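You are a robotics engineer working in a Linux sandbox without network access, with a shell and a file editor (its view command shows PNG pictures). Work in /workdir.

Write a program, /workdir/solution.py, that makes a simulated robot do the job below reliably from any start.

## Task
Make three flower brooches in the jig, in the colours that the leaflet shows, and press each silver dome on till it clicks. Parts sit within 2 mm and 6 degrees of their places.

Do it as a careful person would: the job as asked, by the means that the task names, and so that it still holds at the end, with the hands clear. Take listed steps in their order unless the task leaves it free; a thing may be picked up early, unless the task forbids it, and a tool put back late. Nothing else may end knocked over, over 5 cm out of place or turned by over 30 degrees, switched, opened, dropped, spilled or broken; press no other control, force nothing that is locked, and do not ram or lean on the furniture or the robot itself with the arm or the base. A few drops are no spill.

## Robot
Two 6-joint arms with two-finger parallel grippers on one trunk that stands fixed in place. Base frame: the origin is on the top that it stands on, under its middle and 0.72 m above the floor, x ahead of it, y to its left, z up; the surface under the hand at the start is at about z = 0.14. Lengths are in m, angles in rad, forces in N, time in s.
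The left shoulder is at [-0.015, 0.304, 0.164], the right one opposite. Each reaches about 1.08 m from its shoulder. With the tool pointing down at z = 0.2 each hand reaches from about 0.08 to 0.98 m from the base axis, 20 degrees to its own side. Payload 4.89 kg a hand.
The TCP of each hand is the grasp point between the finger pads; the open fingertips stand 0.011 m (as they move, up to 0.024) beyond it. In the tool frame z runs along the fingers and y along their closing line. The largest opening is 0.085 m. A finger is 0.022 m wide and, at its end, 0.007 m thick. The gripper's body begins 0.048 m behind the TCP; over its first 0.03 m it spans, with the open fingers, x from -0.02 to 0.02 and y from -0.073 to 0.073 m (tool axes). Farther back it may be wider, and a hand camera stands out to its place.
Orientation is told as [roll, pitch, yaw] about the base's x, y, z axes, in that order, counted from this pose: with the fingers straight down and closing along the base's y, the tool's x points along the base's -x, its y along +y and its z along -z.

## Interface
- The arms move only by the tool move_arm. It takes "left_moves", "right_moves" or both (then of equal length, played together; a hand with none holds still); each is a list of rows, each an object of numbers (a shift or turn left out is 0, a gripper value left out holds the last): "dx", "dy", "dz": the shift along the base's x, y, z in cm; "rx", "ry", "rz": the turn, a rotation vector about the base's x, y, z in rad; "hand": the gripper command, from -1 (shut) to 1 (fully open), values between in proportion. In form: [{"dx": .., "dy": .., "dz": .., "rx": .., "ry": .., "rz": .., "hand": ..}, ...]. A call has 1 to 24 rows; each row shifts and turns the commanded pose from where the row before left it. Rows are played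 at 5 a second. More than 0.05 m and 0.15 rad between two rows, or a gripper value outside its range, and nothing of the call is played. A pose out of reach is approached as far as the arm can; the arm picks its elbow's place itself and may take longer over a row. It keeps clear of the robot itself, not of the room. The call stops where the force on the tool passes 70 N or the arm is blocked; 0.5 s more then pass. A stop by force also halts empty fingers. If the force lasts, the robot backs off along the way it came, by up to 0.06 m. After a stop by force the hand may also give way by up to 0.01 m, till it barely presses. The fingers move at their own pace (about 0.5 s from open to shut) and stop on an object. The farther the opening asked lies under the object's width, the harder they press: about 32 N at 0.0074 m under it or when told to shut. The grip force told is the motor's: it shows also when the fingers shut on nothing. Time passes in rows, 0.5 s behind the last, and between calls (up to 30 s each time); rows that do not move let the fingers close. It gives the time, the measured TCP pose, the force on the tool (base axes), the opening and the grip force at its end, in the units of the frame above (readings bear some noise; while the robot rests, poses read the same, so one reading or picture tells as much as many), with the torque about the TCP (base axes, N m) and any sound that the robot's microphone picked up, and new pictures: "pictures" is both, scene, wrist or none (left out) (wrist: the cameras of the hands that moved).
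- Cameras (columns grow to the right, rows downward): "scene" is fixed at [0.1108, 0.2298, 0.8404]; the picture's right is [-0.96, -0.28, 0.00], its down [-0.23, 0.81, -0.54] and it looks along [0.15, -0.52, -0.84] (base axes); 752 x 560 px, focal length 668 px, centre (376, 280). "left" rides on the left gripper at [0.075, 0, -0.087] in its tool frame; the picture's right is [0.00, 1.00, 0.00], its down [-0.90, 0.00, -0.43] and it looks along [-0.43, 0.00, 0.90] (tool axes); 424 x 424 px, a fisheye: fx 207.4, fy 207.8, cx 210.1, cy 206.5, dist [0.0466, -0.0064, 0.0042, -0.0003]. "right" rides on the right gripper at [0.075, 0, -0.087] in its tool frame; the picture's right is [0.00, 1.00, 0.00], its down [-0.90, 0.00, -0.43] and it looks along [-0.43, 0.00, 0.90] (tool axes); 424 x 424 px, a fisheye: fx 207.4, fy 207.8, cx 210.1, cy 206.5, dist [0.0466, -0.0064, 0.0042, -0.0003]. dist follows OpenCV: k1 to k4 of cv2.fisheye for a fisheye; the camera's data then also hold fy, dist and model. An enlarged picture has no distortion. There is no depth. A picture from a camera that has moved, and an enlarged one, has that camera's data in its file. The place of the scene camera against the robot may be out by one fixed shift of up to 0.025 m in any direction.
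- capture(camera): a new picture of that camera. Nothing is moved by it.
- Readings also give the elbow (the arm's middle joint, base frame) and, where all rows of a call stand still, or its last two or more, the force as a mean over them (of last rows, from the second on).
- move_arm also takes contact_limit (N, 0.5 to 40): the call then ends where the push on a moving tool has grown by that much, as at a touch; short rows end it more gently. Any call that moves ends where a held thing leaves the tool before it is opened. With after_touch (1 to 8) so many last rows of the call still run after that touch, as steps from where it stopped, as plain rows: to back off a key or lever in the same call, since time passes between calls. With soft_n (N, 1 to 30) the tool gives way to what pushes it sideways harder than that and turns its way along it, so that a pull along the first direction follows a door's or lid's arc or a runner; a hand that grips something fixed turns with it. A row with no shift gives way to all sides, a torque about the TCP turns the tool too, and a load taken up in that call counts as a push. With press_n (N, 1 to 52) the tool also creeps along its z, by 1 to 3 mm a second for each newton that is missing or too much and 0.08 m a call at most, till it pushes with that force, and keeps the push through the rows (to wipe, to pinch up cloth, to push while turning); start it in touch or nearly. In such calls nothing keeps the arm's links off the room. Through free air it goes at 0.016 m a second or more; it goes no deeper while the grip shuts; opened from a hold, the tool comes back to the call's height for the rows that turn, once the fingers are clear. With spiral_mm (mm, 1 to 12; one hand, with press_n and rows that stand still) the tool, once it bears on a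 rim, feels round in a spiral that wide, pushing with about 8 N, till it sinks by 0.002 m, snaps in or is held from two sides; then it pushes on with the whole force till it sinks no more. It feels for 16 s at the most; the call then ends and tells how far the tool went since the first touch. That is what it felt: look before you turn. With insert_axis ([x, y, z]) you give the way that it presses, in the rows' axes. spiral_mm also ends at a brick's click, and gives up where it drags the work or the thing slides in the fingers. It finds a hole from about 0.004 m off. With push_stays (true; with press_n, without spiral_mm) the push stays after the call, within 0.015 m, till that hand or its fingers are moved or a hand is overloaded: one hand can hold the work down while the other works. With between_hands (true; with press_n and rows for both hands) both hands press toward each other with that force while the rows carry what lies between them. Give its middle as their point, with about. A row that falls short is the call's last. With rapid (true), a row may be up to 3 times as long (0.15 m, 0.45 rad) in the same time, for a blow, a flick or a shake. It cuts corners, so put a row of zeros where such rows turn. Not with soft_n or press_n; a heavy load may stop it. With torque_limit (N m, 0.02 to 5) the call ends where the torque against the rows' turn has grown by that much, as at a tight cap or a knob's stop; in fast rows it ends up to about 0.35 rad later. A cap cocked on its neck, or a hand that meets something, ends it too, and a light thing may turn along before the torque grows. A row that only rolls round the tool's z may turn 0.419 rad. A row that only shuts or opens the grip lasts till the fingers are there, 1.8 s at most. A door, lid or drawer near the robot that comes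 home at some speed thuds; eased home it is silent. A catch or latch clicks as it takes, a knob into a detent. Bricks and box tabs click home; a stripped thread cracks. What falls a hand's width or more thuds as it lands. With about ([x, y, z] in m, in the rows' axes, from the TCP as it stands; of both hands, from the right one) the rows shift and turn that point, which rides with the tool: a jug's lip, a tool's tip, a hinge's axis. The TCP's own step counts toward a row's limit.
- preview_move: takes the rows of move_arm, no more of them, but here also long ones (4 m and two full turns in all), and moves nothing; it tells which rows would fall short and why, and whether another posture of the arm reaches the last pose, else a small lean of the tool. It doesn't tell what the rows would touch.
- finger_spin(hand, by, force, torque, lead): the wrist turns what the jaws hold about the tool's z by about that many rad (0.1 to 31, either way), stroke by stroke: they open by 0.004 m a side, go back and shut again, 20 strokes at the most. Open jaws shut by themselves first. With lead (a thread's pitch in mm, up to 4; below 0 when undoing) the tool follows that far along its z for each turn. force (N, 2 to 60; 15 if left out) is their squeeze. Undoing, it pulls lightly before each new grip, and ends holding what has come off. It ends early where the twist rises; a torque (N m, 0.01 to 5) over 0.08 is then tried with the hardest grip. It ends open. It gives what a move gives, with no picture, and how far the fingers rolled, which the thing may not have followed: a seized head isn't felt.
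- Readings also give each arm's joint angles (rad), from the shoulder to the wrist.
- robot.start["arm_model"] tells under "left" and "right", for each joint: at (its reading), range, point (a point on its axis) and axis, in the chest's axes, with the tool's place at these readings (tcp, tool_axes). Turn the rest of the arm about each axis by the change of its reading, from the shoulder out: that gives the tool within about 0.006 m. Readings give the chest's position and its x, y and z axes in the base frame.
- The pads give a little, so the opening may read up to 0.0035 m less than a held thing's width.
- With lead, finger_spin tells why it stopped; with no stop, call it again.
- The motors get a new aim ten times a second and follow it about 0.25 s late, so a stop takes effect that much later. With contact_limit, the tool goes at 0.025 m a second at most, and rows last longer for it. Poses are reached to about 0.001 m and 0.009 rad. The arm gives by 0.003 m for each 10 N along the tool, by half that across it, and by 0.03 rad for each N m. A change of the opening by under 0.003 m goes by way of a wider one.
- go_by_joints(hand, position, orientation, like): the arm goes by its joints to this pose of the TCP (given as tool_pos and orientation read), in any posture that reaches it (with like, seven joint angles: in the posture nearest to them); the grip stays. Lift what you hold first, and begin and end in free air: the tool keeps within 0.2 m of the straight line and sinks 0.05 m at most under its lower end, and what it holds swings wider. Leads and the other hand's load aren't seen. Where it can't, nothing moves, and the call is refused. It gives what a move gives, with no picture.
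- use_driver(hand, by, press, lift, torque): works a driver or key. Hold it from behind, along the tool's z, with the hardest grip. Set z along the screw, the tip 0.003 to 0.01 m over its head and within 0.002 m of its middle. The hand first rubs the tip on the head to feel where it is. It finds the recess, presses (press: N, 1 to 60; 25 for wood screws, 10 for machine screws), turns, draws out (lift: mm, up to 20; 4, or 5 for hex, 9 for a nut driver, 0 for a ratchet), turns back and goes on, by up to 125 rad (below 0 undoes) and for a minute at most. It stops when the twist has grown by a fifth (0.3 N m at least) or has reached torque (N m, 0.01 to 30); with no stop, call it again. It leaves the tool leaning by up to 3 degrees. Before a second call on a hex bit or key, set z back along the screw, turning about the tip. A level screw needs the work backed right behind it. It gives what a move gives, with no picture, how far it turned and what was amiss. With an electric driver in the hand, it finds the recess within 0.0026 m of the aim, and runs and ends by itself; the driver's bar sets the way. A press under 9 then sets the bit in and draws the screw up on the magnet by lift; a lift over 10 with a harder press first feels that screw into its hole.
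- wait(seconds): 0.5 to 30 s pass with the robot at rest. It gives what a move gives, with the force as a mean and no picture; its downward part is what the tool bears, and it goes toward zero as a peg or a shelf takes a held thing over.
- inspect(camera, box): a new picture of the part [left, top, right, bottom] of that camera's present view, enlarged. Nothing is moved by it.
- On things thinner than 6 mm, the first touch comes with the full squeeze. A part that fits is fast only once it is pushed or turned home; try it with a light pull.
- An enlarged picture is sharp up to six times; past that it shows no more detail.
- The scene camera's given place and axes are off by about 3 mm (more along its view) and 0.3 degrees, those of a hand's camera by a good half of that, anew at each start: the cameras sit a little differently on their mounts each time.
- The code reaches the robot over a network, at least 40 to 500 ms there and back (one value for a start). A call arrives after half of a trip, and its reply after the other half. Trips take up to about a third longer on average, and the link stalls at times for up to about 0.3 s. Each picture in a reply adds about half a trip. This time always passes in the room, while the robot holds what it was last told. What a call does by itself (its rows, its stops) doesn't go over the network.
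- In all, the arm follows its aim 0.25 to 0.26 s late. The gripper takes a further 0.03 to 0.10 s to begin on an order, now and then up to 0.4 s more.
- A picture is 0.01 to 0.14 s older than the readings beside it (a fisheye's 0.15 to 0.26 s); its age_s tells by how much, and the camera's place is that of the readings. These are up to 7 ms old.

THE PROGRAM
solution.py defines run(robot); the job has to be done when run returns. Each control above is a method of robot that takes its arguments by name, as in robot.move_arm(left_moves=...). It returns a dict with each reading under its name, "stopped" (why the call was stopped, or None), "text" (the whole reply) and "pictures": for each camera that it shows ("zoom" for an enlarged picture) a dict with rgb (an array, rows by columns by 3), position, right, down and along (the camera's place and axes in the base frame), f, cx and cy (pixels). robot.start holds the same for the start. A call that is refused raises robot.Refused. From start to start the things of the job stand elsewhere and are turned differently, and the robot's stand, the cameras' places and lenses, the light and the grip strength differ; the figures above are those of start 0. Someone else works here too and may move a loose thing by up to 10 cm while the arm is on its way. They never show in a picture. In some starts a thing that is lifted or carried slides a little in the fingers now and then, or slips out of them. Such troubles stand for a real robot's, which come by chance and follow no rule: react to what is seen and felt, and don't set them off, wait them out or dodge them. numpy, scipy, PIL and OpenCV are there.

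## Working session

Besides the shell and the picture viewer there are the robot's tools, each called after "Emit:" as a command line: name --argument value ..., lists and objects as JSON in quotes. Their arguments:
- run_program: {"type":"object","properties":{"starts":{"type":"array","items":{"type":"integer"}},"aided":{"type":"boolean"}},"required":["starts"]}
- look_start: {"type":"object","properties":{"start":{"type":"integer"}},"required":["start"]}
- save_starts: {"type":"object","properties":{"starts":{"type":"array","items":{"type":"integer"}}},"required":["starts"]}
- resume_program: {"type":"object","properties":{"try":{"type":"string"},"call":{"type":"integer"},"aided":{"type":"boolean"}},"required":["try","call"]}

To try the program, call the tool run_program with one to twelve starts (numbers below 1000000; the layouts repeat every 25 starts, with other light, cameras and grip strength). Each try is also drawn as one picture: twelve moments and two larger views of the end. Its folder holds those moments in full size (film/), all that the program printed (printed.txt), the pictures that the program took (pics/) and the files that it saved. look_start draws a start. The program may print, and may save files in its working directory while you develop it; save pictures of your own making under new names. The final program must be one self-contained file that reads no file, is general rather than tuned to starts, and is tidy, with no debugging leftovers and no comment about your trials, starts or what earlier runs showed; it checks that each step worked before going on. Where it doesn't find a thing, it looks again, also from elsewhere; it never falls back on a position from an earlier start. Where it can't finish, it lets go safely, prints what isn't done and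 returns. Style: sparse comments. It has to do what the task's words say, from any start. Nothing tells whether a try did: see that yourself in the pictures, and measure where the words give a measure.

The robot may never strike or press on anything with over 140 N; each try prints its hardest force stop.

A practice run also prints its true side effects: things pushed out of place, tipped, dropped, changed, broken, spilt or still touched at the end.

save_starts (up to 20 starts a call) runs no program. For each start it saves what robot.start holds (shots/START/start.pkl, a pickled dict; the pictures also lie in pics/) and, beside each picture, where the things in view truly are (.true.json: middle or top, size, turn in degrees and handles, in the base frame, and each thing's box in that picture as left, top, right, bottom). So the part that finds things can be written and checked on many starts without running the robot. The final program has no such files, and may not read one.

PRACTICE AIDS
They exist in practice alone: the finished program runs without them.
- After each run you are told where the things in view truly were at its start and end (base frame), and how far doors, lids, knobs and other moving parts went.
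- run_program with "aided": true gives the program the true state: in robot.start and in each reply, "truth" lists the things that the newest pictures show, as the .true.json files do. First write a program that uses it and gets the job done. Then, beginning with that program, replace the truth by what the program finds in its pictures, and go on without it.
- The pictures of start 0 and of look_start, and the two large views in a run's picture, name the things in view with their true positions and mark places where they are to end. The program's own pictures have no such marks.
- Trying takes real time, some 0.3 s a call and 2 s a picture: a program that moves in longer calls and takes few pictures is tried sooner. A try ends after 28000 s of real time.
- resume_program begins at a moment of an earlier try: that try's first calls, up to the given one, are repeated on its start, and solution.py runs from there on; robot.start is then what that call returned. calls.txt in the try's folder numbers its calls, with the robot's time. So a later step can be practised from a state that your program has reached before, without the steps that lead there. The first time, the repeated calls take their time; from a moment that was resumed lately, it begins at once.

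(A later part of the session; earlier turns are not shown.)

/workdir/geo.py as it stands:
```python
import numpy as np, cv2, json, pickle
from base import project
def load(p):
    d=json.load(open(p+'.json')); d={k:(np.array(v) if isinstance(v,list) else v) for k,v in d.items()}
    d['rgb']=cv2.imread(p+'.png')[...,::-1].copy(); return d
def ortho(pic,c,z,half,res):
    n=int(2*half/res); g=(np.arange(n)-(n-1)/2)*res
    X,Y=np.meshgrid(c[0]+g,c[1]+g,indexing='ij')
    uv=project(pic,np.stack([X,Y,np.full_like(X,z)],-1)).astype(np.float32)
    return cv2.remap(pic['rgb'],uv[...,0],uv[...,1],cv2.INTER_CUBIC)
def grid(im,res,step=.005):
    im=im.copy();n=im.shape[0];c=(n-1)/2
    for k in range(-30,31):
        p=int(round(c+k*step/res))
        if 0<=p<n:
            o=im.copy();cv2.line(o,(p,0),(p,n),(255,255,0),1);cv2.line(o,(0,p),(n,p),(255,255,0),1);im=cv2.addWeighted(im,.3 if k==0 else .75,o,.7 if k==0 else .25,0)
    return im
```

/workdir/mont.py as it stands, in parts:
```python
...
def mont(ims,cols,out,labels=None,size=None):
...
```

Emit:
run_program --starts '[4,9,13,16,18,24]' --aided true

```text
start 4: the program ran to its end; ended at 70 s after 77 calls; force stops 0; side effects: none; picture: runs/010_start4/film.png
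truly, at the start (base frame, m): brooch back middle [0.229, -0.43, 0.016], turned -154.0 degrees; large flower button middle [0.176, -0.503, 0.004], turned -8.0 degrees; small flower button middle [0.125, -0.581, 0.004], turned -47.0 degrees; brooch back middle [0.482, -0.277, 0.016], turned 137.0 degrees; large flower button middle [0.049, -0.236, 0.004], turned 59.0 degrees; small flower button middle [0.455, -0.353, 0.004], turned -76.0 degrees; brooch back middle [0.245, -0.205, 0.016], turned -146.0 degrees; large flower button middle [0.179, -0.275, 0.004], turned -155.0 degrees; small flower button middle [0.451, -0.573, 0.004], turned -72.0 degrees; centre dome middle [0.227, -0.158, 0.006], turned -177.0 degrees; centre dome middle [0.42, -0.412, 0.006], turned -145.0 degrees; centre dome middle [0.413, -0.146, 0.006], turned -54.0 degrees; press spindle middle [0.425, 0.095, 0.044], turned -180.0 degrees; hand vacuum middle [0.63, -0.969, 0.216], turned -86.0 degrees; top chest drawer middle [0.473, -0.97, 0.014], slid to 0.0 (shut 0.0, open 0.313); thumb nut middle [0.41, 0.0, 0.008], turned -180.0 degrees
truly, at the end (base frame, m): brooch back middle [0.229, -0.43, 0.016], turned -154.0 degrees; large flower button middle [0.176, -0.503, 0.004], turned -8.0 degrees; brooch back middle [0.482, -0.277, 0.016], turned 137.0 degrees; large flower button middle [0.049, -0.236, 0.004], turned 59.0 degrees; small flower button middle [0.455, -0.353, 0.004], turned -76.0 degrees; brooch back middle [0.245, -0.205, 0.016], turned -146.0 degrees; large flower button middle [0.179, -0.275, 0.004], turned -155.0 degrees; small flower button middle [0.451, -0.573, 0.004], turned -72.0 degrees; centre dome middle [0.227, -0.158, 0.006], turned -177.0 degrees; centre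 dome middle [0.42, -0.412, 0.006], turned -145.0 degrees; centre dome middle [0.413, -0.146, 0.006], turned -54.0 degrees; press bridge middle [0.42, 0.425, 0.01], turned -90.0 degrees; ram plate middle [0.335, 0.425, 0.006], turned -90.0 degrees; die spring middle [0.25, 0.45, 0.026], turned -90.0 degrees; die ring middle [0.255, 0.005, 0.011], turned -90.0 degrees; brooch jig middle [0.327, -0.355, 0.008], turned -90.0 degrees
truly, parts that move: top chest drawer slides from 0 (shut) to 313 (open) mm: 0 at the start, 0 to 0 on the way, 0 at the end

start 9: the program ran to its end; ended at 84 s after 74 calls; force stops 0; side effects: none; picture: runs/010_start9/film.png
truly, at the start (base frame, m): brooch back middle [0.474, -0.191, 0.016], turned 179.0 degrees; large flower button middle [0.399, -0.124, 0.004], turned -178.0 degrees; small flower button middle [0.429, -0.263, 0.004], turned -105.0 degrees; brooch back middle [0.222, -0.254, 0.016], turned 81.0 degrees; large flower button middle [0.112, -0.017, 0.004], turned 135.0 degrees; small flower button middle [0.24, -0.198, 0.004], turned -127.0 degrees; brooch back middle [0.411, -0.416, 0.016], turned 176.0 degrees; large flower button middle [0.258, -0.011, 0.004], turned 101.0 degrees; small flower button middle [0.413, -0.342, 0.004], turned -160.0 degrees; centre dome middle [0.19, -0.304, 0.006], turned -171.0 degrees; centre dome middle [0.338, -0.007, 0.006], turned -17.0 degrees; centre dome middle [0.358, -0.066, 0.006], turned -103.0 degrees; thumb nut middle [0.41, 0.1, 0.008], turned -180.0 degrees; press spindle middle [0.425, 0.195, 0.044], turned -180.0 degrees; brooch leaflet middle [0.627, -0.205, 0.133], turned -92.0 degrees; thumb nut middle [0.335, 0.1, 0.008], turned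 -180.0 degrees
truly, at the end (base frame, m): brooch back middle [0.474, -0.191, 0.016], turned 179.0 degrees; large flower button middle [0.399, -0.124, 0.004], turned -178.0 degrees; small flower button middle [0.429, -0.263, 0.004], turned -105.0 degrees; brooch back middle [0.222, -0.254, 0.016], turned 81.0 degrees; large flower button middle [0.112, -0.017, 0.004], turned 135.0 degrees; small flower button middle [0.24, -0.198, 0.004], turned -127.0 degrees; brooch back middle [0.411, -0.416, 0.016], turned 176.0 degrees; large flower button middle [0.258, -0.011, 0.004], turned 101.0 degrees; small flower button middle [0.413, -0.342, 0.004], turned -160.0 degrees; centre dome middle [0.19, -0.304, 0.006], turned -171.0 degrees; centre dome middle [0.338, -0.007, 0.006], turned -17.0 degrees; centre dome middle [0.358, -0.066, 0.006], turned -103.0 degrees; die ring middle [0.255, 0.105, 0.011], turned -90.0 degrees; lower die middle [0.25, 0.185, 0.017], turned -90.0 degrees; thumb nut middle [0.335, 0.1, 0.008], turned -180.0 degrees; upper die middle [0.33, 0.175, 0.017], turned -90.0 degrees

start 13: the program ran to its end; ended at 85 s after 75 calls; force stops 0; side effects: none; picture: runs/010_start13/film.png
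truly, at the start (base frame, m): brooch back middle [0.251, -0.322, 0.016], turned -79.0 degrees; large flower button middle [0.431, -0.191, 0.004], turned -4.0 degrees; small flower button middle [0.118, -0.214, 0.004], turned 64.0 degrees; brooch back middle [0.082, -0.314, 0.016], turned 162.0 degrees; large flower button middle [0.184, 0.028, 0.004], turned -110.0 degrees; small flower button middle [0.316, -0.49, 0.004], turned 85.0 degrees; brooch back middle [0.371, -0.412, 0.016], turned 17.0 degrees; large flower button middle [0.284, -0.026, 0.004], turned 136.0 degrees; small flower button middle [0.179, -0.51, 0.004], turned -127.0 degrees; centre dome middle [0.239, -0.229, 0.006], turned 60.0 degrees; centre dome middle [0.17, -0.231, 0.006], turned -76.0 degrees; centre dome middle [0.485, -0.036, 0.006], turned -2.0 degrees; top chest drawer middle [0.473, -0.87, 0.014], slid to 0.0 (shut 0.0, open 0.313); thumb nut middle [0.41, 0.1, 0.008], turned -180.0 degrees; thumb nut middle [0.335, 0.1, 0.008], turned -180.0 degrees; hand vacuum middle [0.63, -0.869, 0.216], turned -86.0 degrees
truly, at the end (base frame, m): brooch back middle [0.251, -0.322, 0.016], turned -79.0 degrees; large flower button middle [0.431, -0.191, 0.004], turned -4.0 degrees; small flower button middle [0.118, -0.214, 0.004], turned 64.0 degrees; brooch back middle [0.082, -0.314, 0.016], turned 162.0 degrees; large flower button middle [0.184, 0.028, 0.004], turned -110.0 degrees; small flower button middle [0.316, -0.49, 0.004], turned 85.0 degrees; brooch back middle [0.371, -0.412, 0.016], turned 17.0 degrees; large flower button middle [0.284, -0.026, 0.004], turned 136.0 degrees; small flower button middle [0.179, -0.51, 0.004], turned -127.0 degrees; centre dome middle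 [0.239, -0.229, 0.006], turned 60.0 degrees; centre dome middle [0.17, -0.231, 0.006], turned -76.0 degrees; centre dome middle [0.485, -0.036, 0.006], turned -2.0 degrees; die ring middle [0.255, 0.105, 0.011], turned -90.0 degrees; lower die middle [0.25, 0.185, 0.017], turned -90.0 degrees; thumb nut middle [0.335, 0.1, 0.008], turned -180.0 degrees; upper die middle [0.33, 0.175, 0.017], turned -90.0 degrees
truly, parts that move: top chest drawer slides from 0 (shut) to 313 (open) mm: 0 at the start, 0 to 0 on the way, 0 at the end

start 16: the program ran to its end; ended at 90 s after 74 calls; force stops 0; side effects: none; picture: runs/010_start16/film.png
truly, at the start (base frame, m): brooch back middle [0.172, -0.146, 0.016], turned -96.0 degrees; large flower button middle [0.346, -0.079, 0.004], turned -158.0 degrees; small flower button middle [0.246, -0.493, 0.004], turned -169.0 degrees; brooch back middle [0.484, -0.313, 0.016], turned 113.0 degrees; large flower button middle [0.46, -0.037, 0.004], turned -180.0 degrees; small flower button middle [0.161, -0.479, 0.004], turned 139.0 degrees; brooch back middle [0.338, -0.402, 0.016], turned -142.0 degrees; large flower button middle [0.234, -0.129, 0.004], turned 65.0 degrees; small flower button middle [0.198, -0.301, 0.004], turned 34.0 degrees; centre dome middle [0.391, -0.355, 0.006], turned -48.0 degrees; centre dome middle [0.422, -0.146, 0.006], turned -115.0 degrees; centre dome middle [0.18, -0.351, 0.006], turned -116.0 degrees; thumb nut middle [0.41, 0.1, 0.008], turned 180.0 degrees; press spindle middle [0.425, 0.195, 0.044], turned 180.0 degrees; thumb nut middle [0.335, 0.1, 0.008], turned 180.0 degrees; brooch leaflet middle [0.619, -0.255, 0.133], turned -90.0 degrees
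truly, at the end (base frame, m): brooch back middle [0.172, -0.146, 0.016], turned -96.0 degrees; large flower button middle [0.346, -0.079, 0.004], turned -158.0 degrees; small flower button middle [0.246, -0.493, 0.004], turned -169.0 degrees; brooch back middle [0.484, -0.313, 0.016], turned 113.0 degrees; large flower button middle [0.46, -0.037, 0.004], turned -180.0 degrees; small flower button middle [0.161, -0.479, 0.004], turned 139.0 degrees; brooch back middle [0.338, -0.402, 0.016], turned -142.0 degrees; large flower button middle [0.234, -0.129, 0.004], turned 65.0 degrees; small flower button middle [0.198, -0.301, 0.004], turned 34.0 degrees; centre dome middle [0.391, -0.355, 0.006], turned -48.0 degrees; centre dome middle [0.422, -0.146, 0.006], turned -115.0 degrees; centre dome middle [0.18, -0.351, 0.006], turned -116.0 degrees; brooch jig middle [0.327, -0.255, 0.008], turned -90.0 degrees; die ring middle [0.255, 0.105, 0.011], turned -90.0 degrees; press bridge middle [0.42, 0.525, 0.01], turned -90.0 degrees; thumb nut middle [0.335, 0.1, 0.008], turned 180.0 degrees

start 18: the program ran to its end; ended at 85 s after 74 calls; force stops 0; side effects: none; picture: runs/010_start18/film.png
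truly, at the start (base frame, m): brooch back middle [0.484, -0.244, 0.016], turned -73.0 degrees; large flower button middle [0.242, -0.097, 0.004], turned -168.0 degrees; small flower button middle [0.243, -0.467, 0.004], turned 75.0 degrees; brooch back middle [0.304, -0.002, 0.016], turned -14.0 degrees; large flower button middle [0.483, -0.409, 0.004], turned -25.0 degrees; small flower button middle [0.125, -0.315, 0.004], turned -8.0 degrees; brooch back middle [0.317, -0.42, 0.016], turned 89.0 degrees; large flower button middle [0.381, -0.04, 0.004], turned -8.0 degrees; small flower button middle [0.187, -0.346, 0.004], turned 60.0 degrees; centre dome middle [0.447, -0.061, 0.006], turned -102.0 degrees; centre dome middle [0.165, -0.455, 0.006], turned 90.0 degrees; centre dome middle [0.161, -0.257, 0.006], turned 133.0 degrees; top chest drawer middle [0.473, -0.87, 0.014], slid to 0.0 (shut 0.0, open 0.313); thumb nut middle [0.41, 0.1, 0.008], turned -180.0 degrees; press spindle middle [0.425, 0.195, 0.044], turned -180.0 degrees; thumb nut middle [0.335, 0.1, 0.008], turned -180.0 degrees
truly, at the end (base frame, m): brooch back middle [0.484, -0.244, 0.016], turned -73.0 degrees; large flower button middle [0.242, -0.097, 0.004], turned -168.0 degrees; small flower button middle [0.243, -0.467, 0.004], turned 75.0 degrees; brooch back middle [0.304, -0.002, 0.016], turned -14.0 degrees; large flower button middle [0.483, -0.409, 0.004], turned -25.0 degrees; small flower button middle [0.125, -0.315, 0.004], turned -8.0 degrees; brooch back middle [0.317, -0.42, 0.016], turned 89.0 degrees; large flower button middle [0.381, -0.04, 0.004], turned -8.0 degrees; small flower button middle [0.187, -0.346, 0.004], turned 60.0 degrees; centre dome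 middle [0.447, -0.061, 0.006], turned -102.0 degrees; centre dome middle [0.165, -0.455, 0.006], turned 90.0 degrees; centre dome middle [0.161, -0.257, 0.006], turned 133.0 degrees; brooch jig middle [0.327, -0.255, 0.008], turned -90.0 degrees; die ring middle [0.255, 0.105, 0.011], turned -90.0 degrees; thumb nut middle [0.335, 0.1, 0.008], turned -180.0 degrees; thumb nut middle [0.41, 0.1, 0.008], turned -180.0 degrees
truly, parts that move: top chest drawer slides from 0 (shut) to 313 (open) mm: 0 at the start, 0 to 0 on the way, 0 at the end

start 24: the program ran to its end; ended at 79 s after 74 calls; force stops 0; side effects: none; picture: runs/010_start24/film.png
truly, at the start (base frame, m): brooch back middle [0.093, -0.169, 0.016], turned 74.0 degrees; large flower button middle [0.094, -0.311, 0.004], turned -127.0 degrees; small flower button middle [0.208, -0.324, 0.004], turned -123.0 degrees; brooch back middle [0.28, -0.565, 0.016], turned -8.0 degrees; large flower button middle [0.454, -0.355, 0.004], turned 146.0 degrees; small flower button middle [0.428, -0.456, 0.004], turned -99.0 degrees; brooch back middle [0.318, -0.178, 0.016], turned -113.0 degrees; large flower button middle [0.168, -0.229, 0.004], turned 95.0 degrees; small flower button middle [0.15, -0.565, 0.004], turned 151.0 degrees; centre dome middle [0.398, -0.285, 0.006], turned 133.0 degrees; centre dome middle [0.451, -0.238, 0.006], turned -152.0 degrees; centre dome middle [0.264, -0.488, 0.006], turned -133.0 degrees; press spindle middle [0.425, 0.095, 0.044], turned -180.0 degrees; thumb nut middle [0.41, 0.0, 0.008], turned -180.0 degrees; spindle block middle [0.425, 0.095, 0.02], turned -90.0 degrees; thumb nut middle [0.335, 0.0, 0.008], turned -180.0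 degrees
truly, at the end (base frame, m): brooch back middle [0.093, -0.169, 0.016], turned 74.0 degrees; large flower button middle [0.094, -0.311, 0.004], turned -127.0 degrees; small flower button middle [0.208, -0.324, 0.004], turned -123.0 degrees; brooch back middle [0.28, -0.565, 0.016], turned -8.0 degrees; large flower button middle [0.454, -0.355, 0.004], turned 146.0 degrees; small flower button middle [0.428, -0.456, 0.004], turned -99.0 degrees; brooch back middle [0.318, -0.178, 0.016], turned -113.0 degrees; large flower button middle [0.168, -0.229, 0.004], turned 95.0 degrees; centre dome middle [0.398, -0.285, 0.006], turned 133.0 degrees; centre dome middle [0.451, -0.238, 0.006], turned -152.0 degrees; centre dome middle [0.264, -0.488, 0.006], turned -133.0 degrees; die ring middle [0.255, 0.005, 0.011], turned -90.0 degrees; press bridge middle [0.42, 0.425, 0.01], turned -90.0 degrees; ram plate middle [0.335, 0.425, 0.006], turned -90.0 degrees; lower die middle [0.25, 0.085, 0.017], turned -90.0 degrees; thumb nut middle [0.335, 0.0, 0.008], turned -180.0 degrees
```

```bash
cd /workdir; for r in runs/01[0-5]*; do echo $r $(stat -c %y $r/film.png | cut -c12-19); grep -E -B2 "NO PLAN|!" $r/out.txt | cut -c1-170; grep -c preview $r/out.txt; done
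```

```text
runs/010_start13 00:00:00
   preview right hand would fall short: row 3, 4, 5 (row 3: the arm would meet the robot's body; short by 0.025 m and 0.0 rad; no clear posture reaches
   preview right hand would fall short: row 4, 5 (row 4: the arm would meet the robot's body; short by 0.008 m and 0.0 rad; no clear posture reaches th
NO PLAN
5
runs/010_start16 00:00:00
0
runs/010_start18 00:00:00
0
runs/010_start24 00:00:00
0
runs/010_start4 00:00:00
   ! 1 3.4 ['head pan, tilt: [-0.949, 1.175]']
   ! 2 4.1 ['head pan, tilt: [-0.949, 1.175]']
   ! 3 6.7 ['head pan, tilt: [-0.949, 1.175]']
   ! 5 8.6 ['head pan, tilt: [-0.949, 1.175]']
   ! 7 10.6 ['head pan, tilt: [-0.949, 1.175]']
   ! 9 12.8 ['head pan, tilt: [-0.949, 1.175]']
   ! 11 14.8 ['head pan, tilt: [-0.949, 1.175]']
   ! 13 16.9 ['head pan, tilt: [-0.949, 1.175]']
   ! 15 18.9 ['head pan, tilt: [-0.949, 1.175]']
   ! 18 20.8 ['head pan, tilt: [-0.949, 1.175]']
   ! 20 23.7 ['head pan, tilt: [-0.949, 1.175]']
   ! 22 28.3 ['head pan, tilt: [-0.949, 1.175]']
   ! 24 33.8 ['head pan, tilt: [-0.949, 1.175]']
   ! 25 35.3 ['head pan, tilt: [-0.949, 1.175]']
--
   preview right hand would fall short: row 1, 2, 3, 4, 5 (row 1: joint 6 at its end (1 is at the shoulder); short by 0.304 m and 2.217 rad; another po
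  grasp [ 0.1259 -0.5812  0.0259] -11 35
   ! 31 36.8 ['head pan, tilt: [-0.949, 1.175]']
   ! 32 41.6 ['head pan, tilt: [-0.949, 1.175]']
pick large [0.176, -0.503, 0.004] -8.0 0
  grasp [ 0.1835 -0.5041  0.0243] -8 35
   ! 35 42.7 ['head pan, tilt: [-0.949, 1.175]']
   ! 36 43.9 ['head pan, tilt: [-0.949, 1.175]']
pick small [0.451, -0.573, 0.004] -72.0 0
  grasp [ 0.451 -0.573  0.024] 342 0
   ! 39 45.1 ['head pan, tilt: [-0.949, 1.175]']
   ! 40 46.9 ['head pan, tilt: [-0.949, 1.175]']
pick back [0.229, -0.43, 0.016] -154.0 0
  grasp [ 0.2263 -0.4306  0.0375] 12 25
   ! 43 48.0 ['head pan, tilt: [-0.949, 1.175]']
   ! 44 49.9 ['head pan, tilt: [-0.949, 1.175]']
pick dome [0.42, -0.412, 0.006] -145.0 0
  grasp [ 0.42   -0.412   0.0256] 1 0
   ! 47 51.0 ['head pan, tilt: [-0.949, 1.175]']
   ! 48 52.5 ['head pan, tilt: [-0.949, 1.175]']
pick small [0.455, -0.353, 0.004] -76.0 0
  grasp [ 0.455 -0.353  0.024] 14 0
   ! 51 53.6 ['head pan, tilt: [-0.949, 1.175]']
   ! 52 54.6 ['head pan, tilt: [-0.949, 1.175]']
pick back [0.482, -0.277, 0.016] 137.0 0
  grasp [ 0.482  -0.277   0.0351] 19 0
   ! 55 55.7 ['head pan, tilt: [-0.949, 1.175]']
   ! 56 56.7 ['head pan, tilt: [-0.949, 1.175]']
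pick dome [0.413, -0.146, 0.006] -54.0 0
  grasp [ 0.413  -0.146   0.0256] 38 0
   ! 59 57.8 ['head pan, tilt: [-0.949, 1.175]']
   ! 60 59.2 ['head pan, tilt: [-0.949, 1.175]']
pick back [0.245, -0.205, 0.016] -146.0 0
  grasp [ 0.245  -0.205   0.0351] 49 0
   ! 63 60.3 ['head pan, tilt: [-0.949, 1.175]']
   ! 64 61.9 ['head pan, tilt: [-0.949, 1.175]']
pick large [0.179, -0.275, 0.004] -155.0 0
  grasp [ 0.1807 -0.2719  0.0245] 61 25
   ! 67 63.0 ['head pan, tilt: [-0.949, 1.175]']
   ! 68 64.4 ['head pan, tilt: [-0.949, 1.175]']
pick dome [0.227, -0.158, 0.006] -177.0 0
  grasp [ 0.227  -0.158   0.0256] 72 0
   ! 71 65.5 ['head pan, tilt: [-0.949, 1.175]']
   ! 72 66.8 ['head pan, tilt: [-0.949, 1.175]']
pick large [0.049, -0.236, 0.004] 59.0 0
  grasp [ 0.0495 -0.2417  0.0245] 95 25
   ! 75 67.9 ['head pan, tilt: [-0.949, 1.175]']
   ! 76 69.5 ['head pan, tilt: [-0.949, 1.175]']
3
runs/010_start9 00:00:00
0
```

```bash
cd /workdir; cat > data.py <<'E'
import pickle,glob
from geo import load
def runs(pat): return sorted(d for p in pat.split() for d in glob.glob(f'/workdir/runs/{p}*'))
def shots(pat,tags=None):
  for d in runs(pat):
    fs=sorted(glob.glob(d+'/pics/*_zoom.png'),key=lambda f:int(f.split('/')[-1].split('_')[0]))
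    for k,(e,f) in enumerate(zip(pickle.load(open(d+'/log.pkl','rb')),fs)):
        if tags is None or e['tag'] in tags:
            e['pic']=load(f[:-4]); e['run']=d.split('/')[-1]; e['k']=k; yield e
E
python3 -c "
from data import *;from mont import mont
E=[e for e in shots('010',['survey','leaf2']) if e['k'] in (0,1,3,5,7)]
mont([e['pic']['rgb'][...,::-1] for e in sorted(E,key=lambda e:e['k'])],6,'v/a.png',size=280)
E=[e for e in shots('010',['hover']) if e['truth'][e['i']]['name'] in('centre dome','brooch back')]
mont([e['pic']['rgb'][92:332,92:332,::-1] for e in E],9,'v/b.png',size=170)"
```

```text
(no output)
```

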